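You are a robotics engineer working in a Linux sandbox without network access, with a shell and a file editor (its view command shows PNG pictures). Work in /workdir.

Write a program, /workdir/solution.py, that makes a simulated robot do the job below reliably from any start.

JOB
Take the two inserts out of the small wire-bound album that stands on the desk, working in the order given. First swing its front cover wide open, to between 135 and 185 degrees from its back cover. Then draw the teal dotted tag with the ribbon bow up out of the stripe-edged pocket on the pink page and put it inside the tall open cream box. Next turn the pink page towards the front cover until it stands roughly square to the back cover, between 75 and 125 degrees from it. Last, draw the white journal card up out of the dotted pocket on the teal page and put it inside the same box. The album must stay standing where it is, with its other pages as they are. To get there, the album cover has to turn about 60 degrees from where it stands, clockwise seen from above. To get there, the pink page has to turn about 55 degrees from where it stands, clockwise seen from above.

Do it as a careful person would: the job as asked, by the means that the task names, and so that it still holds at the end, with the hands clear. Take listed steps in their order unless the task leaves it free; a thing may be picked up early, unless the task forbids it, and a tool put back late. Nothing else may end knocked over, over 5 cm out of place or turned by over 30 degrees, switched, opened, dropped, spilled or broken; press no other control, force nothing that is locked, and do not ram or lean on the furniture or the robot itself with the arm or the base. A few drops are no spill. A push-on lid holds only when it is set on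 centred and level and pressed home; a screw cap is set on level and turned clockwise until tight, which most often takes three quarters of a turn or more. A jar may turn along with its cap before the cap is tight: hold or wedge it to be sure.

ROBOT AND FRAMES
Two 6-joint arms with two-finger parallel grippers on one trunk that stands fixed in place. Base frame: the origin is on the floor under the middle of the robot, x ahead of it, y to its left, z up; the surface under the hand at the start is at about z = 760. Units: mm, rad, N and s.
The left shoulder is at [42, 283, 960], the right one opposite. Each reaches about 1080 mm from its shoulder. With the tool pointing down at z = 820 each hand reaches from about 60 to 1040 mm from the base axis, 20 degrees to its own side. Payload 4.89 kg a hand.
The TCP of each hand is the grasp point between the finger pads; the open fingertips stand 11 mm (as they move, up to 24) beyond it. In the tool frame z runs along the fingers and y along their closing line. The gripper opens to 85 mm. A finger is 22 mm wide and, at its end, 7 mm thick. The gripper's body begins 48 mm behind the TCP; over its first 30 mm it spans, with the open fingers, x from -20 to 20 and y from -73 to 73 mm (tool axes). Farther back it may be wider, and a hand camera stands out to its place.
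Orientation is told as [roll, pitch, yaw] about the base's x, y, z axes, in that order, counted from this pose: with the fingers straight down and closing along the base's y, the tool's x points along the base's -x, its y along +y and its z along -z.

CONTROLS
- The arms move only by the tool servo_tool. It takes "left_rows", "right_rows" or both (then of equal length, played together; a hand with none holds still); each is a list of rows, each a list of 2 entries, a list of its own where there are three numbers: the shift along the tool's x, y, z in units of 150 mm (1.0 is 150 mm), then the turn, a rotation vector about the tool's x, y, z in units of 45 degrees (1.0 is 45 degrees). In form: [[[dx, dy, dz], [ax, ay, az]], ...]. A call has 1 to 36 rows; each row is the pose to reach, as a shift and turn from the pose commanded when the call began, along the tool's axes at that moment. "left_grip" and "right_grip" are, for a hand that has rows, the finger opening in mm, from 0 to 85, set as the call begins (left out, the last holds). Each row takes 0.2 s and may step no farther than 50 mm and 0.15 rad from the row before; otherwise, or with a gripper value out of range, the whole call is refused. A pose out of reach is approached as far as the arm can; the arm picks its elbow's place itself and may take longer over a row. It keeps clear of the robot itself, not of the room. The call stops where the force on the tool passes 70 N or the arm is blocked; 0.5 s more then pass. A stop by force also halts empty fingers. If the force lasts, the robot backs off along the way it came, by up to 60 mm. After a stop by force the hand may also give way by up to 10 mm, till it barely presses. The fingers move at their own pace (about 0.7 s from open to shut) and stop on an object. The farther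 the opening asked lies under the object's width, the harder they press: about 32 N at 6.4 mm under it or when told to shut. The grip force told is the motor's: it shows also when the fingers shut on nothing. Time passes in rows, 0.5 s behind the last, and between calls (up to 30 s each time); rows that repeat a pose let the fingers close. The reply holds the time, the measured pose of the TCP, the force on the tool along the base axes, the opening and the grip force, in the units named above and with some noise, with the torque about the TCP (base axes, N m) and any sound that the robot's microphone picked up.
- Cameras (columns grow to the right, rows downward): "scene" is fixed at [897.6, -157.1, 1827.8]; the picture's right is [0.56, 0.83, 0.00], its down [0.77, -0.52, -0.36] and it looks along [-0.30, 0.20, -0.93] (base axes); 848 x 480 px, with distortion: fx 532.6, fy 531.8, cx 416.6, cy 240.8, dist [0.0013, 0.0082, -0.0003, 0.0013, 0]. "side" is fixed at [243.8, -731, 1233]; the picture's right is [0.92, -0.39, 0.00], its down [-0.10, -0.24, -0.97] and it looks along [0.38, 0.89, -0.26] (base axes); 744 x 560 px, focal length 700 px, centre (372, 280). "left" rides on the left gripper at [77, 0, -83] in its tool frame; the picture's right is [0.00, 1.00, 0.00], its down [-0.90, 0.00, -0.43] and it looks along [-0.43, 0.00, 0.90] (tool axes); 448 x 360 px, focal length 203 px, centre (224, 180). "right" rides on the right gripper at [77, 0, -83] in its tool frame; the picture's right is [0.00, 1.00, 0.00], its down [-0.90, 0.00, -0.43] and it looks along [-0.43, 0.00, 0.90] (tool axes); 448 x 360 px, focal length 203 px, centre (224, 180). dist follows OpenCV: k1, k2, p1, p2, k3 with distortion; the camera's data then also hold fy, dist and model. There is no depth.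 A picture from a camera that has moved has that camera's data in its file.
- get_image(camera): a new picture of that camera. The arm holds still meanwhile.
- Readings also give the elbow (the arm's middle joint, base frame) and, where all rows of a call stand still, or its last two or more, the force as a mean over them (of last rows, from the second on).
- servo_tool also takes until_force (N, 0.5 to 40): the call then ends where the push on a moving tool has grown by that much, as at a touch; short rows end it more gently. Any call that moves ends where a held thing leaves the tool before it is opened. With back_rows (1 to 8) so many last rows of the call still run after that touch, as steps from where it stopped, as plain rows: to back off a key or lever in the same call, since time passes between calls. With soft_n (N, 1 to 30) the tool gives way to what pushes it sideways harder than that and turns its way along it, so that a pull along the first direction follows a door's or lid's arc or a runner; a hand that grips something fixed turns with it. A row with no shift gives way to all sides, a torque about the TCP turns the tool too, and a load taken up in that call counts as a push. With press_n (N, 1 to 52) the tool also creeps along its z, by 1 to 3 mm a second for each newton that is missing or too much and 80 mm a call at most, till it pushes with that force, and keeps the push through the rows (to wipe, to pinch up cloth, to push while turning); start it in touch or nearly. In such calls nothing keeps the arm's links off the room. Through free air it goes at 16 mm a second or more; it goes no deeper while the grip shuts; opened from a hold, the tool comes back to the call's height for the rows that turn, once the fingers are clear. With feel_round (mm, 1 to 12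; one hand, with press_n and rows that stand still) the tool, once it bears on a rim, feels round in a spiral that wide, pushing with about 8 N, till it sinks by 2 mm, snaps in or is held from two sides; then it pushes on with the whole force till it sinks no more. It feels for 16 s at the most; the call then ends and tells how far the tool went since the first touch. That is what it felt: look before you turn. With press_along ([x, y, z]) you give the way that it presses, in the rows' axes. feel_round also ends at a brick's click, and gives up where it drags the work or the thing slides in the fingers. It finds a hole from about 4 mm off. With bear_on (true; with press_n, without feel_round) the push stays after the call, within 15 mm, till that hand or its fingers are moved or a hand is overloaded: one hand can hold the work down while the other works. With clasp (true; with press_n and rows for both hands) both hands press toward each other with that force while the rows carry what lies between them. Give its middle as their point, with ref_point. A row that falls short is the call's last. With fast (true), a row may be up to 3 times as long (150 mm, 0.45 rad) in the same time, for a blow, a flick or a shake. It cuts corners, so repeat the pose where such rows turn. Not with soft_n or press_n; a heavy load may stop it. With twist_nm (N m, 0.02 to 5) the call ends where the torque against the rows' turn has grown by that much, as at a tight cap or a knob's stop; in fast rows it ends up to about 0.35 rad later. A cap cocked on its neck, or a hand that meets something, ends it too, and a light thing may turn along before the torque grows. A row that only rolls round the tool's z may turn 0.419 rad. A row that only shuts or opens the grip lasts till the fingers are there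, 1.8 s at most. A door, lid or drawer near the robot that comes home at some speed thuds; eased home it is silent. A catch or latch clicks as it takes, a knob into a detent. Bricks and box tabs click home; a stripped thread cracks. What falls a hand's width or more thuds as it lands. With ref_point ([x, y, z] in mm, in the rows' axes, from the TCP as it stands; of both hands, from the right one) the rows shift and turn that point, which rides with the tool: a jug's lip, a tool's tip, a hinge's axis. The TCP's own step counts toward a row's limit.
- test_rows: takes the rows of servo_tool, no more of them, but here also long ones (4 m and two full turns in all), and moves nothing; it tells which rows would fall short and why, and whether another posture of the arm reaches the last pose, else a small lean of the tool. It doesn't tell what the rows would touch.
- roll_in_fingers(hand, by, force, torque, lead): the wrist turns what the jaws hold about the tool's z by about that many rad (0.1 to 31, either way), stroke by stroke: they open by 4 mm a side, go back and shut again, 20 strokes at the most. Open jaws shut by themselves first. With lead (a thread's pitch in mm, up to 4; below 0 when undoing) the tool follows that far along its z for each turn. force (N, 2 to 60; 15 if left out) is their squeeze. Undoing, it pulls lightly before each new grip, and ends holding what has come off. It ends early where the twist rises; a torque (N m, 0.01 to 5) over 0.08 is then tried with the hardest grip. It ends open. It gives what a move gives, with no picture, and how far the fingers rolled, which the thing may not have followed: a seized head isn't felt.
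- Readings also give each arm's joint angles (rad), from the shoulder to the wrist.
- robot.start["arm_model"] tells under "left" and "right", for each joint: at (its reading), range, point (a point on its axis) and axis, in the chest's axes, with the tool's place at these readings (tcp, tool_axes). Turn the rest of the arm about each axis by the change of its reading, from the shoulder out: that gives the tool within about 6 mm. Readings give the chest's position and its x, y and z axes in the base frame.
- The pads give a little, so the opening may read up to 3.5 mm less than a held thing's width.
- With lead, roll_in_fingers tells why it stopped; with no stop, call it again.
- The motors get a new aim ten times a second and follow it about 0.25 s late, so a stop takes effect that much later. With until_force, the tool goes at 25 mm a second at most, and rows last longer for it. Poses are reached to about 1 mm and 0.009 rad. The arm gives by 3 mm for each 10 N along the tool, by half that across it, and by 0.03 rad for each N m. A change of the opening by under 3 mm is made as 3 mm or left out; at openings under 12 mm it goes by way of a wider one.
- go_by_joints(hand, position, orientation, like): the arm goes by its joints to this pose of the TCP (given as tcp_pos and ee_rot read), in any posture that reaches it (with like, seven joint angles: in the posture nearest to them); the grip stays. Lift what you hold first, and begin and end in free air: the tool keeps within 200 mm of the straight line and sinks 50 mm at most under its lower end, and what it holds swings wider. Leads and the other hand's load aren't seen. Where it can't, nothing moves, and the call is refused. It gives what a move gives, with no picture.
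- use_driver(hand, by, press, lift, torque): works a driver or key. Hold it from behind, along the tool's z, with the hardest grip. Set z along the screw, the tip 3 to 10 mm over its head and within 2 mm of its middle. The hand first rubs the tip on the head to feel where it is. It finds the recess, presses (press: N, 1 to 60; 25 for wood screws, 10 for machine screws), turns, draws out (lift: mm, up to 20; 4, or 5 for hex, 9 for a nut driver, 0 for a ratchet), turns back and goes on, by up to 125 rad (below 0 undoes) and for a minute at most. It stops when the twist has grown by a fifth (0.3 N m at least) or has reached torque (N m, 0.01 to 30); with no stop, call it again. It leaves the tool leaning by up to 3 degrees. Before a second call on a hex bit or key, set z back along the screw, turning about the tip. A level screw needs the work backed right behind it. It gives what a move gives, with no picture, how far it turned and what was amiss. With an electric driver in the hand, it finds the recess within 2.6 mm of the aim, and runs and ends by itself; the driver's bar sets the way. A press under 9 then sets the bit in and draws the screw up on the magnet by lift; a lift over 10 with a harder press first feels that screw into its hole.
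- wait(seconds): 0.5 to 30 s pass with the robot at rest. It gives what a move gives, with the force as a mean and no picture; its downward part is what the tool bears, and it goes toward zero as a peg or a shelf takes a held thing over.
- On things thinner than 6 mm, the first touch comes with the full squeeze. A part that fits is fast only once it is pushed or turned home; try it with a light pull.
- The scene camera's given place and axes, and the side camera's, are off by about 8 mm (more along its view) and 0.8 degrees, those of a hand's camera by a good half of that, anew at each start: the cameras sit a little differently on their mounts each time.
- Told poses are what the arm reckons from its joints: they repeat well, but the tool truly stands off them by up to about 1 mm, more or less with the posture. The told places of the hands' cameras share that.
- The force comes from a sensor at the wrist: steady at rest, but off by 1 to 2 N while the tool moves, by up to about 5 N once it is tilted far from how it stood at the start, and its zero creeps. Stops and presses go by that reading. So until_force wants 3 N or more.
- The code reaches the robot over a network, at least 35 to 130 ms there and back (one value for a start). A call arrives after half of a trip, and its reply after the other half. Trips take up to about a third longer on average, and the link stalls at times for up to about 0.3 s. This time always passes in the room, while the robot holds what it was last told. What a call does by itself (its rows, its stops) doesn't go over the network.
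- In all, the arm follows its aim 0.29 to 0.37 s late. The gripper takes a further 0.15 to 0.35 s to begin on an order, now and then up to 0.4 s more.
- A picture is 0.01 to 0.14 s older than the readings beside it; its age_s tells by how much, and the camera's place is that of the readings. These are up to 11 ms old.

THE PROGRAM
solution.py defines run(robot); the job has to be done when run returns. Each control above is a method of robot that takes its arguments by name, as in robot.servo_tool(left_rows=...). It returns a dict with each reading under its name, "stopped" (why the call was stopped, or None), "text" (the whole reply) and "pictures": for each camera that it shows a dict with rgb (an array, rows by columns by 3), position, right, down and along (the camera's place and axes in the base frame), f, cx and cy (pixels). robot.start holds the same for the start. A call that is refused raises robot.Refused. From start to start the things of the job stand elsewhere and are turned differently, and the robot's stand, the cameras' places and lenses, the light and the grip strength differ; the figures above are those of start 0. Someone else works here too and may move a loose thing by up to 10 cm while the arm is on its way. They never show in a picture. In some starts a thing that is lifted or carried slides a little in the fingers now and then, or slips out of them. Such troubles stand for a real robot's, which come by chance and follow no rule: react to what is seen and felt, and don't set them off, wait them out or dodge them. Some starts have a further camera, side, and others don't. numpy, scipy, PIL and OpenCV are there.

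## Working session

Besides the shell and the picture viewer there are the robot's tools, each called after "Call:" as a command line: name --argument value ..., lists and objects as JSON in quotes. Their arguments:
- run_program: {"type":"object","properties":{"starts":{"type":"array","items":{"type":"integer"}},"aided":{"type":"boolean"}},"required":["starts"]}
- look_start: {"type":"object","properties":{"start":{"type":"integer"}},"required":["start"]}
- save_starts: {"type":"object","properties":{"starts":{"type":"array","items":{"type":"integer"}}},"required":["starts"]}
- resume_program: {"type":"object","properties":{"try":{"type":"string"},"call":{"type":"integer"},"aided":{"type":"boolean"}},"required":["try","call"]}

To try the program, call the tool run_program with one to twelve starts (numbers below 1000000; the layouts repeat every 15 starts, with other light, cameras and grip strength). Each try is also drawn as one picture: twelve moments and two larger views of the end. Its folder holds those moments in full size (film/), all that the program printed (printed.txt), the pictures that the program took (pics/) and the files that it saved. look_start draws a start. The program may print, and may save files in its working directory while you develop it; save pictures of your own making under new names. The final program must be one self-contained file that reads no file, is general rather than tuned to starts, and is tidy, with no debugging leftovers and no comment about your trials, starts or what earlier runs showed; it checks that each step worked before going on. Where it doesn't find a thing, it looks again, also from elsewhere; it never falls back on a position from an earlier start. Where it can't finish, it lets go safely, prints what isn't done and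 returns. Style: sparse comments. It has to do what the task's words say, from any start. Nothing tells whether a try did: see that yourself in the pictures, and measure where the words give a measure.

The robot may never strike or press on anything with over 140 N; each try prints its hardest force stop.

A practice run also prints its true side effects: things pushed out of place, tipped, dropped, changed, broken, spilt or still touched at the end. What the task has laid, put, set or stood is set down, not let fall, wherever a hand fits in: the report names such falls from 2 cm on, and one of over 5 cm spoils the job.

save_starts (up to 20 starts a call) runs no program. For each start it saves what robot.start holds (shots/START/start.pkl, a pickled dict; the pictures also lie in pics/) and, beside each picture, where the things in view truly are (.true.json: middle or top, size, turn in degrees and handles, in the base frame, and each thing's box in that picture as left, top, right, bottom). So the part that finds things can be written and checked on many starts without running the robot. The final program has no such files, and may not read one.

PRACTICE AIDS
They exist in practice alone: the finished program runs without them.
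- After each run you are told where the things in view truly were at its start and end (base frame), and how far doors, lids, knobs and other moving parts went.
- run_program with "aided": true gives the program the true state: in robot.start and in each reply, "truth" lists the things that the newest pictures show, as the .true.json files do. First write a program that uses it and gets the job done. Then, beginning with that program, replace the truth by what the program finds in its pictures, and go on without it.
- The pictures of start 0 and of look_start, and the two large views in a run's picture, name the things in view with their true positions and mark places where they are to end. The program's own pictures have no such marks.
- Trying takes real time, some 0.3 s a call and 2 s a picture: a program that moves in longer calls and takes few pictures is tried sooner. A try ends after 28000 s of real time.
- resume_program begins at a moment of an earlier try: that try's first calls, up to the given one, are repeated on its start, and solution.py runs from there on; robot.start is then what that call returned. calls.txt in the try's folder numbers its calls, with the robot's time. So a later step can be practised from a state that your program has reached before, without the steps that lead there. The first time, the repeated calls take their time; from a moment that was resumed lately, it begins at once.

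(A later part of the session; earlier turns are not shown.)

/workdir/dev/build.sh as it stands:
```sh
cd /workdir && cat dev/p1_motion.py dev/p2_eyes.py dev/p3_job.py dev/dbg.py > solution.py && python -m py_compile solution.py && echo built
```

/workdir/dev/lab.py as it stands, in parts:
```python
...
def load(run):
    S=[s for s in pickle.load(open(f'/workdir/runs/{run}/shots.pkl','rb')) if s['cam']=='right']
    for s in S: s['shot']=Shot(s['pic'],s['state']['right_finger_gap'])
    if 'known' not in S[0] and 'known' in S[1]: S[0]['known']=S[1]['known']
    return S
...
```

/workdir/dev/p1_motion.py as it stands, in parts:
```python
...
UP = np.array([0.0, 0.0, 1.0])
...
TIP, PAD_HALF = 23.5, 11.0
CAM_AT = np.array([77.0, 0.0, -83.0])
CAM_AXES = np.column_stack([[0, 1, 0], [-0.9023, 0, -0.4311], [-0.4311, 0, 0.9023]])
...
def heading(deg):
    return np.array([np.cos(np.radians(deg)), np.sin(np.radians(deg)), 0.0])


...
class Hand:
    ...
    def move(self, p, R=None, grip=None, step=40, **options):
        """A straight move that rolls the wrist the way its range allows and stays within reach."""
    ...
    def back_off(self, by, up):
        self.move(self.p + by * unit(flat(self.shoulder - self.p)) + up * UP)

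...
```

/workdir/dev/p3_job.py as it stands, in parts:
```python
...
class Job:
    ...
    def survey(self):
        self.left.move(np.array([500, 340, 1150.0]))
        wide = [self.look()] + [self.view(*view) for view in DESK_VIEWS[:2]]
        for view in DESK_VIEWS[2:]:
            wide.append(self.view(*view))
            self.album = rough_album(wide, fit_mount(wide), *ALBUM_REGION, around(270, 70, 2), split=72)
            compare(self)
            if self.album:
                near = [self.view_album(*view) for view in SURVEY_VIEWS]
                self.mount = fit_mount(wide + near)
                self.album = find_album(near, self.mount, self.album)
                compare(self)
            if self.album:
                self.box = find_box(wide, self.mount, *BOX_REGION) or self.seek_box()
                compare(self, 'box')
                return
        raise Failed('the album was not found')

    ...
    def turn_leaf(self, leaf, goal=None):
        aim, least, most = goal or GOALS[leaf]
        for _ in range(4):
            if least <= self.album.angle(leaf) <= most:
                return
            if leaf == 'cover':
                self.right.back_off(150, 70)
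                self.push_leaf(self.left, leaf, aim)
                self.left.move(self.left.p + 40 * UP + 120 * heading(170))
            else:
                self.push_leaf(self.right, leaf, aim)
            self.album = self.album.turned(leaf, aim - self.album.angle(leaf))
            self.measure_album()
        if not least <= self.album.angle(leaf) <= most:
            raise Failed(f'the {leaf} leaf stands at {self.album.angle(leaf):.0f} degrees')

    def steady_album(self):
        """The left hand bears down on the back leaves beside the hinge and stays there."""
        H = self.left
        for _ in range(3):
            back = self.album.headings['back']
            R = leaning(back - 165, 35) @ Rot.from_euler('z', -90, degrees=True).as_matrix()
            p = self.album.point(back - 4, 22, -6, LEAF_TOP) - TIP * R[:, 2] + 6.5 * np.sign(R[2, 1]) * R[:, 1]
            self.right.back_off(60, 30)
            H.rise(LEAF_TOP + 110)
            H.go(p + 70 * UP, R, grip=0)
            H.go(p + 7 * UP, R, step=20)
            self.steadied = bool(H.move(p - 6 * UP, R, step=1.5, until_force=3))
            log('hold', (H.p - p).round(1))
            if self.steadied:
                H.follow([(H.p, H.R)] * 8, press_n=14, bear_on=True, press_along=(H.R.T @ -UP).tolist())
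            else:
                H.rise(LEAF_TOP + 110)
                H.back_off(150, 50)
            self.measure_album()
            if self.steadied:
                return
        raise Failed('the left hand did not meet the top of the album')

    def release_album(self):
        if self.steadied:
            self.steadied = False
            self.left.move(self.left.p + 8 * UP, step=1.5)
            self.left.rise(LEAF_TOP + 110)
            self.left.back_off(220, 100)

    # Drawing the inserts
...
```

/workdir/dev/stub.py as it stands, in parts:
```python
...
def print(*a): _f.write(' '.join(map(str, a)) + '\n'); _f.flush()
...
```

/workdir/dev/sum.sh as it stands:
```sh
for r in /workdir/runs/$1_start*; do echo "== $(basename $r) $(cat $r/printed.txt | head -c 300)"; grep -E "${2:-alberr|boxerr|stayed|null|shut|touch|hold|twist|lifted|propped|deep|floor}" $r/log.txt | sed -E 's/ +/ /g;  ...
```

View /workdir/runs/034_start37/film.png

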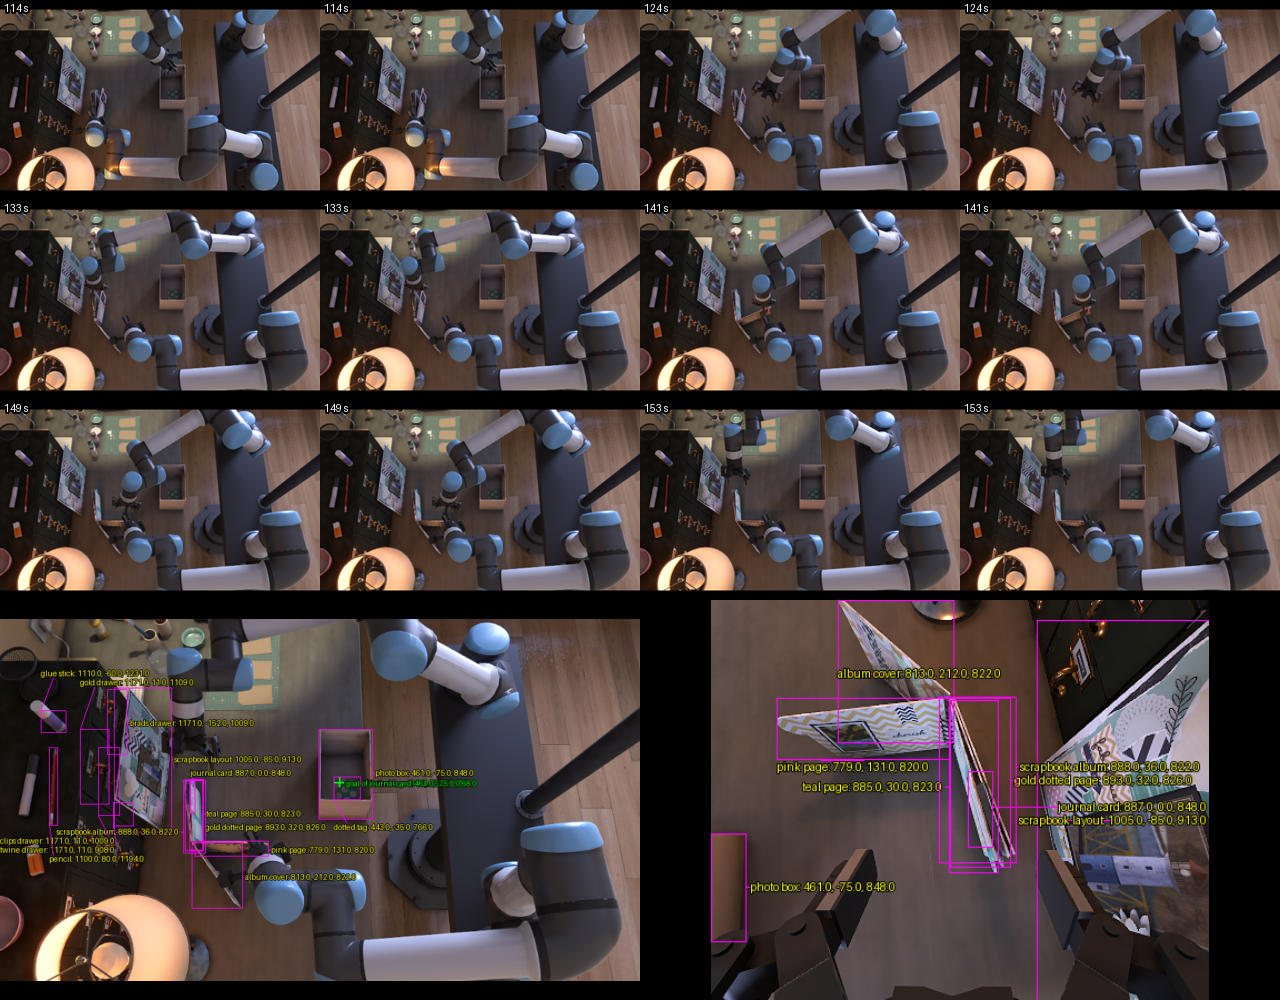

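View /workdir/runs/034_start37/film/08_149s.png

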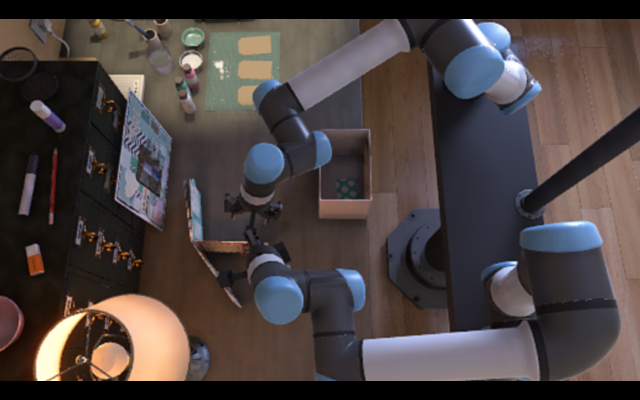

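```bash
cd /workdir; cat runs/034_start37/pics/110_right.json | head -c 1500; echo; cat dev/lab.py; python - <<'E'
import pickle
S=pickle.load(open('/workdir/runs/029_start37/shots.pkl','rb'))
for s in S: print(s['tag'], s['state']['t'], s['state']['left_tcp_pos'], s['state']['right_tcp_pos'])
E
```

```text
{"position": [692.2, 156.5, 1081.1], "right": [0.9735, -0.091, 0.2099], "down": [-0.1508, -0.9451, 0.2897], "along": [0.172, -0.3136, -0.9338], "f": 202.8, "cx": 224.0, "cy": 180.0, "age_s": 0.034}
import sys,pickle,time,glob,os
from functools import cached_property
log=lambda *a: None
exec(open('/workdir/dev/p1_motion.py').read()); exec(open('/workdir/dev/p2_eyes.py').read())
np.set_printoptions(suppress=True,linewidth=200,precision=2)
def load(run):
    S=[s for s in pickle.load(open(f'/workdir/runs/{run}/shots.pkl','rb')) if s['cam']=='right']
    for s in S: s['shot']=Shot(s['pic'],s['state']['right_finger_gap'])
    if 'known' not in S[0] and 'known' in S[1]: S[0]['known']=S[1]['known']
    return S
def grid(ims,cols,out='/workdir/pics/m.png'):
    ims=[np.dstack([i]*3) if i.ndim==2 else i for i in ims]
    h=max(i.shape[0] for i in ims); w=max(i.shape[1] for i in ims)
    W=np.zeros((h*((len(ims)+cols-1)//cols),w*cols,3),np.uint8)
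    for k,i in enumerate(ims): W[k//cols*h:k//cols*h+i.shape[0],k%cols*w:k%cols*w+i.shape[1]]=i
    cv2.imwrite(out,W[...,::-1])
def truth(s):
    k=s['known']
    a=dict(cover=k['album cover']['now'], pink=k['pink page']['now'], teal=k.get('teal page', dict(now=6.8))['now'], gold=k.get('gold dotted page', dict(now=3.2))['now'], back=0)
    return Album(flat(k['album cover']['pivot']), {n: 280.2 - v for n, v in a.items()})
RUNS=['026_start14','026_start4','026_start6','020_start9','020_start3','019_start8','019_start10']
survey0 1.5 [499.9, 340.4, 1149.7] [461.3, -110.2, 1162.8]
survey1 4.1 [500.1, 339.9, 1149.9] [515.1, -344.2, 1157.0]
survey2 7.7 [500.1, 340.0, 1149.9] [620.5, -37.7, 1187.1]
survey3 9.5 [500.0, 339.9, 1149.9] [757.6, -31.3, 1130.8]
survey4 13.2 [500.0, 339.9, 1149.7] [771.9, -8.0, 1042.0]
survey5 15.5 [500.0, 339.9, 1149.7] [756.7, 26.4, 1013.9]
survey6 18.3 [499.9, 340.0, 1149.7] [822.1, -46.3, 999.8]
survey7 20.4 [500.1, 340.0, 1149.6] [737.1, 46.3, 1002.3]
survey8 22.0 [499.9, 340.0, 1149.7] [853.5, -22.0, 994.9]
measure_album9 45.3 [644.8, 252.1, 1045.4] [718.0, 53.3, 1003.0]
measure_album10 46.7 [644.9, 251.8, 1045.5] [777.3, -20.5, 996.6]
measure_album11 48.0 [644.8, 252.0, 1045.5] [862.9, -45.2, 996.7]
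measure_album12 62.2 [881.7, 118.2, 907.0] [717.3, 52.0, 1002.6]
measure_album13 64.5 [881.5, 118.2, 907.0] [776.2, -20.4, 996.8]
measure_album14 65.9 [881.6, 118.2, 907.0] [863.3, -44.5, 996.0]
measure_box15 90.5 [881.4, 118.2, 907.0] [600.9, -64.8, 1114.3]
box_stayed16 95.2 [881.8, 118.2, 907.0] [468.6, -78.6, 1059.1]
after17 114.2 [881.8, 118.3, 907.0] [468.3, -78.9, 1113.5]
measure_album18 118.4 [881.8, 118.3, 907.0] [717.1, 49.9, 1001.6]
measure_album19 119.8 [881.9, 118.3, 907.0] [778.1, -22.4, 996.9]
measure_album20 121.3 [882.1, 118.3, 907.0] [863.0, -46.7, 995.0]
measure_album21 130.6 [881.4, 118.2, 907.0] [718.5, 46.3, 1002.9]
measure_album22 132.0 [881.6, 118.3, 907.0] [778.7, -26.0, 996.7]
measure_album23 133.3 [881.5, 118.2, 907.0] [864.9, -51.9, 996.0]
measure_album24 142.5 [881.4, 118.2, 907.0] [716.5, 50.3, 1004.0]
measure_album25 143.8 [881.5, 118.3, 907.0] [777.5, -21.5, 996.9]
measure_album26 145.2 [881.5, 118.2, 907.0] [864.3, -46.7, 995.6]
measure_album27 154.5 [881.5, 118.3, 907.0] [718.0, 50.7, 1003.4]
measure_album28 155.8 [881.7, 118.3, 907.0] [778.1, -23.2, 996.9]
measure_album29 157.2 [881.6, 118.3, 907.0] [863.4, -48.3, 995.3]
measure_album30 166.4 [881.6, 118.3, 907.0] [718.2, 50.1, 1003.7]
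measure_album31 167.8 [881.8, 118.3, 907.0] [776.8, -22.9, 997.9]
measure_album32 169.2 [881.6, 118.3, 907.0] [863.7, -48.4, 994.7]
```

```bash
cd /workdir; python - <<'E'
import re
p='dev/p1_motion.py'; s=open(p).read()
s=s.replace("CAM_AT = np.array([77.0, 0.0, -83.0])","LEFT_REST = np.array([500.0, 340.0, 1150.0])\nCAM_AT = np.array([77.0, 0.0, -83.0])")
open(p,'w').write(s)
p='dev/p3_job.py'; s=open(p).read()
s=s.replace("        self.left.move(np.array([500, 340, 1150.0]))\n","        self.left.move(LEFT_REST)\n")
s=s.replace("                self.left.move(self.left.p + 40 * UP + 120 * heading(170))\n","                self.left.move(LEFT_REST)\n")
s=s.replace("                H.back_off(150, 50)\n","                H.move(LEFT_REST)\n")
s=s.replace("            self.left.back_off(220, 100)\n","            self.left.move(LEFT_REST)\n")
open(p,'w').write(s)
E
sh dev/build.sh
```

```text
built
```

Call:
run_program --starts '[37,53,54,55,58,59]' --aided true

```text
start 37: the program ran to its end; ended at 291 s after 147 calls; force stops 0; side effects: none; picture: runs/035_start37/film.png
truly, at the start (base frame, mm): album cover middle [776.0, 135.0, 822.0], turned to 100.0 degrees (shut 0.0, open 194.0); dotted tag middle [840.0, 81.0, 840.0], turned -125.0 degrees; photo box middle [461.0, -75.0, 848.0], turned 89.0 degrees; pink page middle [825.0, 56.0, 820.0], turned to 45.0 degrees (shut 0.0, open 186.0); journal card middle [887.0, 1.0, 848.0], turned -86.0 degrees; lamp shade middle [900.0, 434.0, 1289.0], turned to 0.0 degrees (shut 0.0, open 360.0)
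truly, at the end (base frame, mm): album cover middle [813.0, 210.0, 822.0], turned to 149.3 degrees (shut 0.0, open 194.0); dotted tag middle [457.0, -37.0, 766.0], turned 8.0 degrees; photo box middle [461.0, -75.0, 848.0], turned 89.0 degrees; pink page middle [785.0, 131.0, 820.0], turned to 101.2 degrees (shut 0.0, open 186.0); journal card middle [457.0, -122.0, 766.0], turned -1.0 degrees; scrapbook layout middle [1005.0, -85.0, 913.0], turned -90.0 degrees; teal page middle [886.0, 31.0, 823.0], turned to 6.7 degrees (shut 0.0, open 182.0); gold dotted page middle [897.0, 34.0, 826.0], turned to 2.1 degrees (shut 0.0, open 178.0); scrapbook album middle [894.0, 38.0, 822.0], turned -90.0 degrees; lid middle [946.0, -340.0, 856.0], turned -112.0 degrees; glue stick middle [1110.0, -60.0, 1231.0], turned -90.0 degrees; glue stick cap middle [1110.0, -60.0, 1271.0], turned -90.0 degrees; pencil middle [1100.0, 80.0, 1194.0], turned -84.0 degrees; white paint bottle middle [946.0, -340.0, 810.0], turned -112.0 degrees; buttons drawer middle [1171.0, -152.0, 1109.0], slid to 0.0 (shut 0.0, open 240.0); lid middle [962.0, -386.0, 856.0], turned -80.0 degrees
truly, parts that move: album cover turns from 0 (shut) to 194 (open) degrees: 100 at the start, 100 to 149.9 on the way, 149.3 at the end; pink page turns from 0 (shut) to 186 (open) degrees: 45 at the start, 44.9 to 101.2 on the way, 101.2 at the end; lamp shade turns from 0 (shut) to 360 (open) degrees: 0 at the start, 0 to 0 on the way, 0 at the end; teal page turns from 0 (shut) to 182 (open) degrees: 6.8 at the start, 6.2 to 7.2 on the way, 6.7 at the end; gold dotted page turns from 0 (shut) to 178 (open) degrees: 3.2 at the start, 2.1 to 3.2 on the way, 2.1 at the end; gold drawer slides from 0 (shut) to 240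 (open) mm: 0 at the start, 0 to 0 on the way, 0 at the end; buttons drawer slides from 0 (shut) to 240 (open) mm: 0 at the start, 0 to 0 on the way, 0 at the end; clips drawer slides from 0 (shut) to 240 (open) mm: -0 at the start, -0 to -0 on the way, -0 at the end

start 53: the program ran to its end; ended at 277 s after 142 calls; force stops 0; side effects: none; picture: runs/035_start53/film.png
truly, at the start (base frame, mm): album cover middle [776.0, 185.0, 822.0], turned to 100.0 degrees (shut 0.0, open 194.0); dotted tag middle [840.0, 131.0, 840.0], turned -125.0 degrees; photo box middle [640.0, -17.0, 848.0], turned -49.0 degrees; pink page middle [825.0, 106.0, 820.0], turned to 45.0 degrees (shut 0.0, open 186.0); journal card middle [887.0, 51.0, 848.0], turned -86.0 degrees
truly, at the end (base frame, mm): album cover middle [813.0, 259.0, 822.0], turned to 148.8 degrees (shut 0.0, open 194.0); dotted tag middle [631.0, 26.0, 765.0], turned -147.0 degrees; photo box middle [640.0, -17.0, 848.0], turned -49.0 degrees; pink page middle [785.0, 178.0, 820.0], turned to 99.4 degrees (shut 0.0, open 186.0); journal card middle [672.0, -52.0, 766.0], turned 40.0 degrees; scrapbook layout middle [1005.0, -35.0, 913.0], turned -90.0 degrees; teal page middle [886.0, 82.0, 823.0], turned to 6.5 degrees (shut 0.0, open 182.0); gold dotted page middle [896.0, 84.0, 826.0], turned to 2.2 degrees (shut 0.0, open 178.0); scrapbook album middle [894.0, 88.0, 822.0], turned -90.0 degrees; lid middle [946.0, -290.0, 856.0], turned -112.0 degrees; glue stick middle [1110.0, -10.0, 1231.0], turned -90.0 degrees; glue stick cap middle [1110.0, -10.0, 1271.0], turned -90.0 degrees; pencil middle [1100.0, 130.0, 1194.0], turned -84.0 degrees; white paint bottle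 middle [946.0, -290.0, 810.0], turned -112.0 degrees; buttons drawer middle [1171.0, -102.0, 1109.0], slid to 0.0 (shut 0.0, open 240.0); lid middle [962.0, -336.0, 856.0], turned -80.0 degrees
truly, parts that move: album cover turns from 0 (shut) to 194 (open) degrees: 100 at the start, 100 to 148.8 on the way, 148.8 at the end; pink page turns from 0 (shut) to 186 (open) degrees: 45 at the start, 43.9 to 99.4 on the way, 99.4 at the end; lamp shade turns from 0 (shut) to 360 (open) degrees: 0 at the start, 0 to 0 on the way, 0 at the end; teal page turns from 0 (shut) to 182 (open) degrees: 6.8 at the start, 6.1 to 6.8 on the way, 6.5 at the end; gold dotted page turns from 0 (shut) to 178 (open) degrees: 3.2 at the start, 2.2 to 3.2 on the way, 2.2 at the end; buttons drawer slides from 0 (shut) to 240 (open) mm: 0 at the start, 0 to 0 on the way, 0 at the end; gold drawer slides from 0 (shut) to 240 (open) mm: 0 at the start, 0 to 0 on the way, 0 at the end; clips drawer slides from 0 (shut) to 240 (open) mm: -0 at the start, -0 to -0 on the way, -0 at the end

start 54: the program ran to its end; ended at 287 s after 142 calls; force stops 0; side effects: none; picture: runs/035_start54/film.png
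truly, at the start (base frame, mm): album cover middle [776.0, 85.0, 822.0], turned to 100.0 degrees (shut 0.0, open 194.0); dotted tag middle [840.0, 30.0, 840.0], turned -125.0 degrees; photo box middle [534.0, -546.0, 848.0], turned 120.0 degrees; pink page middle [825.0, 5.0, 820.0], turned to 45.0 degrees (shut 0.0, open 186.0); journal card middle [887.0, -49.0, 848.0], turned -86.0 degrees; lamp shade middle [900.0, 384.0, 1289.0], turned to 0.0 degrees (shut 0.0, open 360.0)
truly, at the end (base frame, mm): album cover middle [814.0, 160.0, 822.0], turned to 150.0 degrees (shut 0.0, open 194.0); dotted tag middle [532.0, -502.0, 765.0], turned -157.0 degrees; photo box middle [534.0, -546.0, 848.0], turned 120.0 degrees; pink page middle [785.0, 80.0, 820.0], turned to 100.9 degrees (shut 0.0, open 186.0); journal card middle [561.0, -584.0, 766.0], turned -150.0 degrees; scrapbook layout middle [1005.0, -135.0, 913.0], turned -90.0 degrees; teal page middle [888.0, -18.0, 823.0], turned to 5.7 degrees (shut 0.0, open 182.0); gold dotted page middle [897.0, -16.0, 826.0], turned to 2.1 degrees (shut 0.0, open 178.0); scrapbook album middle [894.0, -12.0, 822.0], turned -89.0 degrees; glue stick middle [1110.0, -110.0, 1231.0], turned -90.0 degrees; lid middle [946.0, -390.0, 856.0], turned -112.0 degrees; pencil middle [1100.0, 30.0, 1194.0], turned -84.0 degrees; glue stick cap middle [1110.0, -110.0, 1271.0], turned -90.0 degrees; buttons drawer middle [1171.0, -202.0, 1109.0], slid to 0.0 (shut 0.0, open 240.0); white paint bottle middle [946.0, -390.0, 810.0], turned -112.0 degrees; lamp shade middle [900.0, 384.0, 1289.0], turned to 0.0 degrees (shut 0.0, open 360.0)
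truly, parts that move: album cover turns from 0 (shut) to 194 (open) degrees: 100 at the start, 100 to 150.2 on the way, 150 at the end; pink page turns from 0 (shut) to 186 (open) degrees: 45 at the start, 44.9 to 100.9 on the way, 100.9 at the end; lamp shade turns from 0 (shut) to 360 (open) degrees: 0 at the start, 0 to 0 on the way, 0 at the end; teal page turns from 0 (shut) to 182 (open) degrees: 6.8 at the start, 5.7 to 6.8 on the way, 5.7 at the end; gold dotted page turns from 0 (shut) to 178 (open) degrees: 3.2 at the start, 2.1 to 3.2 on the way, 2.1 at the end; gold drawer slides from 0 (shut) to 240 (open) mm: 0 at the start, 0 to 0 on the way, 0 at the end; clips drawer slides from 0 (shut) to 240 (open) mm: -0 at the start, -0 to -0 on the way, -0 at the end; twine drawer slides from 0 (shut) to 240 (open) mm: 0 at the start, 0 to 0 on the way, 0 at the end

start 55: the program ran to its end; ended at 320 s after 164 calls; force stops 0; side effects: none; picture: runs/035_start55/film.png
truly, at the start (base frame, mm): album cover middle [876.0, 135.0, 822.0], turned to 100.0 degrees (shut 0.0, open 194.0); dotted tag middle [940.0, 81.0, 840.0], turned -125.0 degrees; photo box middle [557.0, -216.0, 848.0], turned 68.0 degrees; pink page middle [925.0, 56.0, 820.0], turned to 45.0 degrees (shut 0.0, open 186.0); journal card middle [987.0, 1.0, 848.0], turned -86.0 degrees
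truly, at the end (base frame, mm): album cover middle [913.0, 209.0, 822.0], turned to 149.5 degrees (shut 0.0, open 194.0); dotted tag middle [555.0, -173.0, 766.0], turned -14.0 degrees; photo box middle [557.0, -216.0, 848.0], turned 68.0 degrees; pink page middle [885.0, 131.0, 820.0], turned to 101.6 degrees (shut 0.0, open 186.0); journal card middle [533.0, -258.0, 766.0], turned -22.0 degrees; teal page middle [984.0, 31.0, 823.0], turned to 8.8 degrees (shut 0.0, open 182.0); scrapbook layout middle [1105.0, -85.0, 913.0], turned -90.0 degrees; gold dotted page middle [996.0, 34.0, 826.0], turned to 3.0 degrees (shut 0.0, open 178.0); scrapbook album middle [995.0, 38.0, 822.0], turned -89.0 degrees; lid middle [1046.0, -340.0, 856.0], turned -112.0 degrees; glue stick middle [1210.0, -60.0, 1231.0], turned -90.0 degrees; blank chipboard tag middle [838.0, -390.0, 764.0], turned -87.0 degrees; white paint bottle middle [1046.0, -340.0, 810.0], turned -112.0 degrees; glue stick cap middle [1210.0, -60.0, 1271.0], turned -90.0 degrees; lid middle [1062.0, -386.0, 856.0], turned -80.0 degrees; pencil middle [1200.0, 80.0, 1194.0], turned -84.0 degrees
truly, parts that move: album cover turns from 0 (shut) to 194 (open) degrees: 100 at the start, 100 to 149.5 on the way, 149.5 at the end; pink page turns from 0 (shut) to 186 (open) degrees: 45 at the start, 45 to 101.6 on the way, 101.6 at the end; teal page turns from 0 (shut) to 182 (open) degrees: 6.8 at the start, 6.3 to 15.3 on the way, 8.8 at the end; gold dotted page turns from 0 (shut) to 178 (open) degrees: 3.2 at the start, 2.6 to 3.2 on the way, 3 at the end; clips drawer slides from 0 (shut) to 240 (open) mm: -0 at the start, -0 to -0 on the way, -0 at the end; gold drawer slides from 0 (shut) to 240 (open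) mm: 0 at the start, 0 to 0 on the way, 0 at the end; twine drawer slides from 0 (shut) to 240 (open) mm: 0 at the start, 0 to 0 on the way, 0 at the end; brads drawer slides from 0 (shut) to 240 (open) mm: -0 at the start, -0 to -0 on the way, -0 at the end

start 58: the program ran to its end; ended at 304 s after 159 calls; force stops 0; side effects: none; picture: runs/035_start58/film.png
truly, at the start (base frame, mm): album cover middle [876.0, 135.0, 822.0], turned to 100.0 degrees (shut 0.0, open 194.0); dotted tag middle [940.0, 80.0, 840.0], turned -125.0 degrees; photo box middle [563.0, -116.0, 848.0], turned 82.0 degrees; pink page middle [925.0, 55.0, 820.0], turned to 45.0 degrees (shut 0.0, open 186.0); journal card middle [987.0, 1.0, 848.0], turned -86.0 degrees
truly, at the end (base frame, mm): album cover middle [914.0, 210.0, 822.0], turned to 150.5 degrees (shut 0.0, open 194.0); dotted tag middle [556.0, -76.0, 766.0], turned 0.0 degrees; photo box middle [563.0, -116.0, 848.0], turned 82.0 degrees; pink page middle [885.0, 130.0, 820.0], turned to 101.7 degrees (shut 0.0, open 186.0); journal card middle [563.0, -70.0, 766.0], turned -8.0 degrees; teal page middle [984.0, 31.0, 823.0], turned to 9.1 degrees (shut 0.0, open 182.0); scrapbook layout middle [1105.0, -85.0, 913.0], turned -90.0 degrees; gold dotted page middle [997.0, 34.0, 826.0], turned to 3.0 degrees (shut 0.0, open 178.0); scrapbook album middle [996.0, 38.0, 822.0], turned -89.0 degrees; lid middle [1046.0, -340.0, 856.0], turned -112.0 degrees; glue stick middle [1210.0, -60.0, 1231.0], turned -90.0 degrees; blank chipboard tag middle [838.0, -390.0, 764.0], turned -87.0 degrees; white paint bottle middle [1046.0, -340.0, 810.0], turned -112.0 degrees; glue stick cap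 middle [1210.0, -60.0, 1271.0], turned -90.0 degrees; lid middle [1062.0, -386.0, 856.0], turned -80.0 degrees; pencil middle [1200.0, 80.0, 1194.0], turned -84.0 degrees
truly, parts that move: album cover turns from 0 (shut) to 194 (open) degrees: 100 at the start, 100 to 150.5 on the way, 150.5 at the end; pink page turns from 0 (shut) to 186 (open) degrees: 45 at the start, 44.9 to 101.7 on the way, 101.7 at the end; teal page turns from 0 (shut) to 182 (open) degrees: 6.8 at the start, 6.5 to 15.4 on the way, 9.1 at the end; gold dotted page turns from 0 (shut) to 178 (open) degrees: 3.2 at the start, 2.6 to 3.2 on the way, 3 at the end; clips drawer slides from 0 (shut) to 240 (open) mm: -0 at the start, -0 to -0 on the way, -0 at the end; gold drawer slides from 0 (shut) to 240 (open) mm: 0 at the start, 0 to 0 on the way, 0 at the end; twine drawer slides from 0 (shut) to 240 (open) mm: 0 at the start, 0 to 0 on the way, 0 at the end; brads drawer slides from 0 (shut) to 240 (open) mm: -0 at the start, -0 to -0 on the way, -0 at the end

start 59: the program ran to its end; ended at 320 s after 161 calls; force stops 0; side effects: none; picture: runs/035_start59/film.png
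truly, at the start (base frame, mm): album cover middle [876.0, 135.0, 822.0], turned to 100.0 degrees (shut 0.0, open 194.0); dotted tag middle [940.0, 80.0, 840.0], turned -125.0 degrees; photo box middle [540.0, -432.0, 848.0], turned 95.0 degrees; pink page middle [925.0, 55.0, 820.0], turned to 45.0 degrees (shut 0.0, open 186.0); journal card middle [987.0, 1.0, 848.0], turned -86.0 degrees
truly, at the end (base frame, mm): album cover middle [913.0, 209.0, 822.0], turned to 150.0 degrees (shut 0.0, open 194.0); dotted tag middle [531.0, -392.0, 766.0], turned 10.0 degrees; photo box middle [540.0, -432.0, 848.0], turned 95.0 degrees; pink page middle [885.0, 131.0, 820.0], turned to 101.9 degrees (shut 0.0, open 186.0); journal card middle [534.0, -386.0, 766.0], turned 6.0 degrees; teal page middle [985.0, 31.0, 823.0], turned to 7.9 degrees (shut 0.0, open 182.0); scrapbook layout middle [1105.0, -85.0, 913.0], turned -90.0 degrees; gold dotted page middle [997.0, 34.0, 826.0], turned to 2.9 degrees (shut 0.0, open 178.0); scrapbook album middle [995.0, 38.0, 822.0], turned -89.0 degrees; lid middle [1046.0, -340.0, 856.0], turned -112.0 degrees; glue stick middle [1210.0, -60.0, 1231.0], turned -90.0 degrees; blank chipboard tag middle [838.0, -390.0, 764.0], turned -87.0 degrees; white paint bottle middle [1046.0, -340.0, 810.0], turned -112.0 degrees; glue stick cap middle [1210.0, -60.0, 1271.0], turned -90.0 degrees; lid middle [1062.0, -386.0, 856.0], turned -80.0 degrees; pencil middle [1200.0, 80.0, 1194.0], turned -84.0 degrees
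truly, parts that move: album cover turns from 0 (shut) to 194 (open) degrees: 100 at the start, 100 to 150 on the way, 150 at the end; pink page turns from 0 (shut) to 186 (open) degrees: 45 at the start, 45 to 101.9 on the way, 101.9 at the end; teal page turns from 0 (shut) to 182 (open) degrees: 6.8 at the start, 6.5 to 15.3 on the way, 7.9 at the end; gold dotted page turns from 0 (shut) to 178 (open) degrees: 3.2 at the start, 2.5 to 3.2 on the way, 2.9 at the end; clips drawer slides from 0 (shut) to 240 (open) mm: -0 at the start, -0 to -0 on the way, -0 at the end; gold drawer slides from 0 (shut) to 240 (open) mm: 0 at the start, 0 to 0 on the way, 0 at the end; twine drawer slides from 0 (shut) to 240 (open) mm: 0 at the start, 0 to 0 on the way, 0 at the end; brads drawer slides from 0 (shut) to 240 (open) mm: -0 at the start, -0 to -0 on the way, -0 at the end
```

```bash
cd /workdir; sh dev/sum.sh 035 "STOP|alberr|stayed|shut|touch|hold|twist|lifted|propped|deep|push|check|early"
```

```text
== 035_start37 
A [2. 0.] [ 0.8 -5.2 -1.4 -0.2] lat [6.1 1.9]|A [-0.2 1.1] [-0.1 -0.1 -0.3 -0.1] lat [0.9 0.8]|push cover narrow False lean 0 roll -0.02 width 31.0|A [-0.1 2. ] [0.3 0.2 0. 0.1] lat [ 0.9 -0.2]|hold [ 0.1 0.1 -0.6]|A [0.3 0.7] [-0.1 -0.1 0.1 0.4] lat [ 0.3 -0.6]|tag twist 0 give 0.0|shut 0 3.6 [-0.2 -0.5 -0.2]|tag lifted t 83.5 [-30. -0. 100.] foot 776.0 tilt 0 z 941.2 gap 0.0 [0.4, 0.6, -0.9] row 10 : the held thing left the tool; |tag twist 0 give 0.0|shut 0 3.6 [ 0.7 -0.5 0.1]|tag lifted t 99.2 [-15. -0. 76.] foot 885.0 tilt 1 z 1021.4 gap 3.6 [0.6, 0.5, -0.7] |tag check t 100.7 [-18. -1. 77.] foot 980.0 tilt 4 z 1121.8 gap 3.2 [0.3, 1.2, -1.0] |tag check t 105.0 [-21. -3. 79.] foot 968.0 tilt 10 z 1115.0 gap 3.2 [-0.1, -0.3, 0.2] |stayed [0. 0.] 0.33|tag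 check t 126.0 [-20. -3. 79.] foot 764.0 tilt 10 z 909.9 gap 3.2 [0.3, -0.7, 3.1] |A [-0.5 2.6] [0.4 0.6 0.3 0.3] lat [ 1. -0.5]|push pink narrow False lean 0 roll 1.55 width 33.0|A [0.1 2.7] [0.3 0.8 0.5 0.5] lat [ 1.4 -1.7]|hold [ 0.2 0.4 -0.6]|A [-0.1 1.8] [-0. 0.1 0.2 0.6] lat [ 1.6 -0.7]|card twist 0 give 0.0|shut 0 1.1 [-0.4 -0.2 -0.5]|card propped t 221.2 [-22. 0. 68.] foot 834.0 tilt 20 z 929.5 gap 1.1 [0.5, -1.4, 1.8] |card deep t 228.8 [-25. 0. 40.] foot 817.0 tilt 39 z 916.9 gap 1.1 [0.4, 0.2, 0.0] |card lifted t 233.1 [-26. 0. 40.] foot 876.0 tilt 51 z 970.4 gap 1.1 [0.2, 1.0, -1.1] |card check t 234.6 [-25. -0. 40.] foot 980.0 tilt 51 z 1074.5 gap 1.1 [-0.1, 0.7, -1.0] |card check t 238.5 [-26. 0. 40.] foot 975.0 tilt 8 z 1065.9 gap 1.1 [0.1, -1.2, 0.6] |stayed [0. 0.] 0.34|card check t 258.4 [-25. -0. 41.] foot 765.0 tilt 8 z 855.3 gap 1.1 [0.1, -0.6, 2.6] |A [-0.9 2.6] [0.4 0.7 0.7 0.5] lat [ 1.5 -1.3]|
== 035_start53 
A [-3. 0.] [ 0.8 0.8 0.6 -0.2] lat [1.3 1.3]|A [-0.8 -1.5] [0. 0.2 0.1 0.2] lat [-0.5 0.5]|push cover narrow False lean 0 roll -0.02 width 30.0|A [-0.9 -1.1] [0.4 0.5 0.4 0.2] lat [-0.7 -0.1]|hold [ 0.1 0.5 -1. ]|A [ 0.2 -2.5] [-0.1 -0.2 0.1 0.2] lat [-1.3 -0.3]|tag twist 0 give 0.0|shut 0 3.1 [ 0.2 -0.1 0. ]|tag lifted t 90.6 [-11. -1. 78.] foot 885.0 tilt 2 z 1022.0 gap 3.1 [0.0, -0.5, -0.5] |tag check t 92.2 [-11. -1. 78.] foot 985.0 tilt 2 z 1121.9 gap 3.1 [0.1, -0.9, -0.8] |tag check t 94.7 [-11. -1. 78.] foot 976.0 tilt 3 z 1113.4 gap 3.1 [0.9, -0.6, -0.5] |stayed [0. 0.] 0.34|tag check t 115.2 [-11. -2. 78.] foot 764.0 tilt 3 z 902.4 gap 3.1 [0.2, -1.4, 1.8] |A [-0.6 -1.2] [0.4 0.5 0.5 0.4] lat [-1.1 -0.7]|push pink narrow False lean 0 roll 1.55 width 32.0|A [-0.3 0.1] [0.6 0.7 0.5 0.4] lat [-1.1 -1.1]|hold [ 0.3 0. -1.3]|A [-0.5 -0.3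] [0.5 0.5 0.3 0.5] lat [-1.2 -0.4]|card twist 0 give 0.0|shut 0 1.2 [0.2 0.1 0.1]|card propped t 207.2 [-21. 1. 71.] foot 834.0 tilt 20 z 929.4 gap 1.2 [0.2, -1.4, 1.6] |card deep t 214.9 [-25. 0. 43.] foot 816.0 tilt 38 z 917.5 gap 1.2 [0.7, -0.4, -0.6] |card lifted t 219.2 [-25. -0. 43.] foot 875.0 tilt 50 z 970.3 gap 1.2 [0.0, 0.2, -1.0] |card check t 220.8 [-24. 0. 42.] foot 980.0 tilt 50 z 1074.9 gap 1.2 [0.0, 0.1, -1.1] |card check t 225.7 [-24. 0. 42.] foot 974.0 tilt 9 z 1068.0 gap 1.2 [0.5, -0.6, 0.2] |stayed [0. 0.] 0.35|card check t 245.1 [-25. -0. 43.] foot 764.0 tilt 9 z 857.7 gap 1.2 [0.1, -0.7, 1.8] |A [-0.6 0.4] [0.7 0.9 0.9 0.5] lat [-1. -1.9]|
== 035_start54 
A [-3. 0.] [0.8 0.8 0.6 1.8] lat [1.3 1.3]|A [1.2 1.1] [-0. 0.1 -0.1 -0.3] lat [-0.5 -1. ]|push cover narrow False lean 0 roll -0.02 width 32.0|A [1.3 1. ] [-0.2 0.3 0.4 0.1] lat [-0.9 -2.6]|hold [ 0.1 0. -0.8]|A [1.3 1.3] [-0.1 0.1 0.1 0.2] lat [-0.6 -1.7]|tag twist 0 give 0.0|shut 0 3.1 [0.4 0. 0. ]|tag lifted t 91.1 [-15. -0. 75.] foot 885.0 tilt 1 z 1021.6 gap 3.5 [1.1, 0.0, 0.9] |tag check t 92.7 [-14. -1. 76.] foot 985.0 tilt 1 z 1121.0 gap 3.5 [1.3, 1.4, 0.6] |tag check t 98.0 [-15. -1. 76.] foot 977.0 tilt 3 z 1116.3 gap 3.5 [1.0, 1.2, 1.0] |stayed [-1. 0.] 0.33|tag check t 120.1 [-15. -1. 76.] foot 764.0 tilt 3 z 902.3 gap 3.5 [0.4, 0.1, 3.3] |A [1.2 1.7] [0.1 0.3 0.3 0.2] lat [-0.4 -2.3]|push pink narrow False lean 0 roll 1.55 width 33.0|A [1.8 1.7] [0.4 0.7 0.6 0.4] lat [ 0.7 -3.7]|hold [-0.3 -0.2 -0.9]|A [1.6 0.8] [0. 0. 0.4 0.6] lat [ 0.8 -2.9]|card twist 0 give 0.0|shut 0 1.2 [ 0.3 -0.5 0. ]|card propped t 214.9 [-22. -0. 70.] foot 834.0 tilt 21 z 929.5 gap 1.2 [2.4, -2.7, 4.0] |card deep t 222.9 [-25. -0. 42.] foot 815.0 tilt 42 z 916.7 gap 1.2 [2.1, -1.1, 0.8] |card lifted t 227.2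 [-25. -1. 43.] foot 876.0 tilt 53 z 970.6 gap 1.2 [2.3, -0.4, 0.6] |card check t 228.7 [-25. 0. 43.] foot 980.0 tilt 53 z 1074.7 gap 1.2 [2.8, -0.8, 0.9] |card check t 233.5 [-25. -1. 43.] foot 973.0 tilt 5 z 1065.5 gap 1.2 [1.1, 0.5, 1.3] |stayed [-1. -1.] 0.32|card check t 253.8 [-26. -1. 43.] foot 766.0 tilt 6 z 858.0 gap 1.2 [-0.3, 0.9, 3.2] |A [1.5 2.7] [0.4 1. 0.8 0.5] lat [ 1.3 -4. ]|
== 035_start55 
A [-3. -5.] [-1.2 -1.2 0.6 -0.2] lat [1.4 1.6]|A [-1.1 -0.8] [-0.2 -0.1 -0.1 -0.1] lat [0.5 1.4]|push cover narrow False lean 0 roll -0.02 width 30.0|A [-1.2 -0.1] [0.2 0.3 0.4 0.2] lat [0.4 0.1]|hold [ 0.9 -0.4 -1. ]|A [-1.2 -0.1] [0.1 0.3 0.5 0.4] lat [ 0.5 -0.2]|tag twist 0 give 0.0|shut 0 3.2 [ 0.1 -0.6 0.1]|tag lifted t 85.9 [-42. -0. 126.] foot 776.0 tilt 0 z 968.7 gap 0.0 [-1.1, 0.7, -0.1] row 15 : the held thing left the tool; |tag twist 0 give 0.0|shut 0 3.2 [-0.1 0.6 0.3]|tag lifted t 103.5 [-13. -1. 78.] foot 884.0 tilt 1 z 1021.7 gap 3.2 [-1.3, 0.8, 0.0] |tag check t 105.1 [-13. -1. 78.] foot 985.0 tilt 1 z 1121.7 gap 3.2 [-1.4, 0.8, -0.5] |tag check t 109.1 [-13. -1. 78.] foot 977.0 tilt 5 z 1116.4 gap 3.2 [0.2, 0.3, 0.0] |stayed [0. 0.] 0.34|tag check t 128.8 [-13. -1. 77.] foot 764.0 tilt 6 z 903.5 gap 3.2 [0.2, 0.4, 1.8] |A [-1.2 0.3] [0.3 0.3 0.2 0.2] lat [0.6 0.5]|push pink narrow False lean 15 roll 1.55 width 34.0|A [-0.9 1.3] [0.5 0.6 0.4 0.4] lat [ 0.3 -0.4]|hold [ 0. 0. -1.]|A [-1.5 0.4] [0.3 0.1 0.4 0.5] lat [0.2 0.4]|card twist 14 give 8.0|shut 0 2.3 [ 0. 0.3 -0.1]|shut 0 1.2 [-0.5 0.4 -0.7]|card propped t 233.0 [-38. 0. 66.] foot 816.0 tilt 39 z 929.2 gap 0.0 [-2.5, 1.4, -0.5] row 21 : the held thing left the tool; |card deep t 240.8 [-25. 1. 42.] foot 817.0 tilt 39 z 917.5 gap 1.2 [-2.0, 1.4, 0.3] |card lifted t 245.1 [-26. -0. 42.] foot 876.0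 tilt 51 z 971.0 gap 1.2 [-2.9, 1.7, -1.2] |card check t 246.6 [-26. 0. 42.] foot 978.0 tilt 51 z 1073.9 gap 1.2 [-2.8, 1.9, -0.4] |card check t 250.4 [-26. 0. 42.] foot 976.0 tilt 8 z 1068.4 gap 1.2 [0.4, -0.3, 0.4] |stayed [1. 0.] 0.35|card check t 269.7 [-25. -0. 45.] foot 765.0 tilt 4 z 858.4 gap 1.2 [0.2, -0.4, 2.2] |A [-1.9 1.2] [0.5 0.7 0.7 0.5] lat [ 0.1 -0.1]|push teal narrow False lean 25 roll 1.57 width 36.0|A [-1.3 1.2] [1.2 1.4 1.4 1.3] lat [-1. -2.7]|
== 035_start58 
A [-3. -5.] [-1.2 -1.2 0.6 1.8] lat [1.4 1.6]|A [-0.8 0.8] [ 0.2 0. -0.2 -0.1] lat [1. 1.2]|push cover narrow False lean 0 roll -0.02 width 30.0|A [-0.7 0.4] [0.2 0.3 0.3 0.3] lat [ 0.3 -0.3]|hold [ 0.7 -0.1 -1.5]|A [ 0.1 -0.9] [-0.1 -0.1 0.1 0.4] lat [-0.5 -0.3]|tag twist 0 give 0.0|shut 0 3.3 [-0.2 0.5 0.7]|tag lifted t 89.7 [-12. -1. 78.] foot 885.0 tilt 2 z 1022.1 gap 3.3 [0.1, 0.7, -0.3] |tag check t 91.2 [-12. -1. 78.] foot 984.0 tilt 2 z 1122.0 gap 3.3 [0.2, 0.7, -0.5] |tag check t 95.4 [-12. -2. 78.] foot 975.0 tilt 5 z 1113.8 gap 3.3 [-0.6, -0.7, 0.7] |stayed [-1. 0.] 0.33|tag check t 114.5 [-15. -4. 78.] foot 764.0 tilt 8 z 906.0 gap 3.3 [-0.7, -0.9, 2.9] |A [-0.6 0.6] [0.3 0.5 0.1 0.3] lat [0.1 0.1]|push pink narrow False lean 15 roll 1.55 width 34.0|A [-0.5 1.6] [0.6 0.7 0.5 0.6] lat [ 0.6 -1.1]|hold [-0. 0.1 -1.2]|A [-1.1 0.3] [ 0.1 -0. 0.5 0.7] lat [ 0.3 -0.3]|card twist 14 give 8.0|shut 0 2.4 [-0.8 -0.6 0.4]|shut 0 1.1 [-0.5 -0.2 0.3]|card propped t 216.2 [-22. -0. 71.] foot 834.0 tilt 21 z 929.6 gap 1.1 [-1.2, -2.0, 2.2] |card deep t 224.1 [-25. 0. 44.] foot 815.0 tilt 42 z 917.8 gap 1.1 [-0.4, -0.1, 0.2] |card lifted t 228.3 [-26. -0. 44.] foot 874.0 tilt 53 z 969.9 gap 1.1 [-1.0, -0.4, -0.7] |card check t 229.8 [-25. -0. 44.] foot 979.0 tilt 53 z 1075.5 gap 1.1 [-0.8, -0.4, -1.0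] |card check t 233.8 [-25. -0. 44.] foot 975.0 tilt 6 z 1068.1 gap 1.1 [-0.5, -0.8, -0.2] |stayed [0. 0.] 0.35|card check t 255.0 [-25. 0. 44.] foot 765.0 tilt 5 z 858.6 gap 1.1 [0.0, -0.5, 2.4] |A [-0.5 1.8] [0.5 0.7 1. 0.5] lat [ 0.7 -2.1]|push teal narrow False lean 25 roll 1.57 width 36.0|A [-0.5 1.8] [1.4 1.5 1.5 1.3] lat [-0.4 -3.8]|
== 035_start59 
A [-3. -5.] [-1.2 -1.2 0.6 -0.2] lat [1.4 1.6]|A [1.6 0.4] [ 0. 0. 0. -0.1] lat [-1.2 -1.8]|push cover narrow False lean 0 roll -0.02 width 30.0|A [1.8 0.8] [0.1 0.3 0.3 0.1] lat [-1.5 -2.8]|hold [0.4 0.6 0.5]|A [ 1.8 -0.1] [-0.1 0.1 0.3 0.4] lat [-1.7 -2.6]|tag twist 0 give 0.0|shut 0 3.2 [ 0.1 0.4 -0.5]|tag lifted t 93.4 [-14. -1. 75.] foot 885.0 tilt 1 z 1021.4 gap 3.6 [-1.9, -0.1, -1.2] |tag check t 94.9 [-14. -1. 75.] foot 985.0 tilt 1 z 1121.4 gap 3.6 [-2.1, 0.3, -0.7] |tag check t 99.7 [-18. -0. 82.] foot 969.0 tilt 6 z 1114.6 gap 2.4 [1.0, 1.2, -0.2] |stayed [-1. 1.] 0.3|tag check t 119.7 [-25. 3. 85.] foot 764.0 tilt 10 z 918.6 gap 2.4 [1.1, 0.6, 2.5] |A [1.7 2.3] [0.3 0.5 0.3 0.2] lat [-0.8 -2.7]|push pink narrow False lean 15 roll 1.55 width 34.0|A [1.9 1.2] [0.2 0.6 0.5 0.4] lat [ 0.3 -3.5]|hold [ 0.6 -0.1 0.5]|A [1.3 1.6] [0.1 0.6 0.4 0.5] lat [ 0.7 -2.5]|card twist 14 give 8.5|shut 0 2.4 [ 0.1 -0.1 0.2]|shut 0 1.3 [-0. -0.6 -0.4]|card propped t 228.3 [-23. -0. 70.] foot 834.0 tilt 20 z 929.8 gap 1.3 [-4.2, -1.2, 1.0] |card deep t 235.9 [-25. -0. 41.] foot 816.0 tilt 39 z 916.4 gap 1.3 [-3.4, 0.2, -1.6] |card lifted t 241.2 [-25. -0. 41.] foot 876.0 tilt 52 z 970.1 gap 1.3 [-3.6, 0.0, -1.7] |card check t 242.8 [-25. 0. 41.] foot 979.0 tilt 51 z 1074.0 gap 1.3 [-3.7, 0.4, -2.4] |card check t 248.3 [-24. 0. 40.] foot 976.0 tilt 7 z 1067.0 gap 1.3 [0.1, 1.1, 0.5] |stayed [ 1. -1.] 0.27|card check t 268.1 [-24.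 1. 41.] foot 765.0 tilt 7 z 856.4 gap 1.3 [-0.2, 1.2, 2.0] |A [1.3 1.6] [0.4 0.8 0.7 0.2] lat [ 0.4 -3.1]|push teal narrow False lean 25 roll 1.57 width 36.0|A [1.3 1.3] [1. 1.4 1.3 0.9] lat [-0.8 -5.1]|
```

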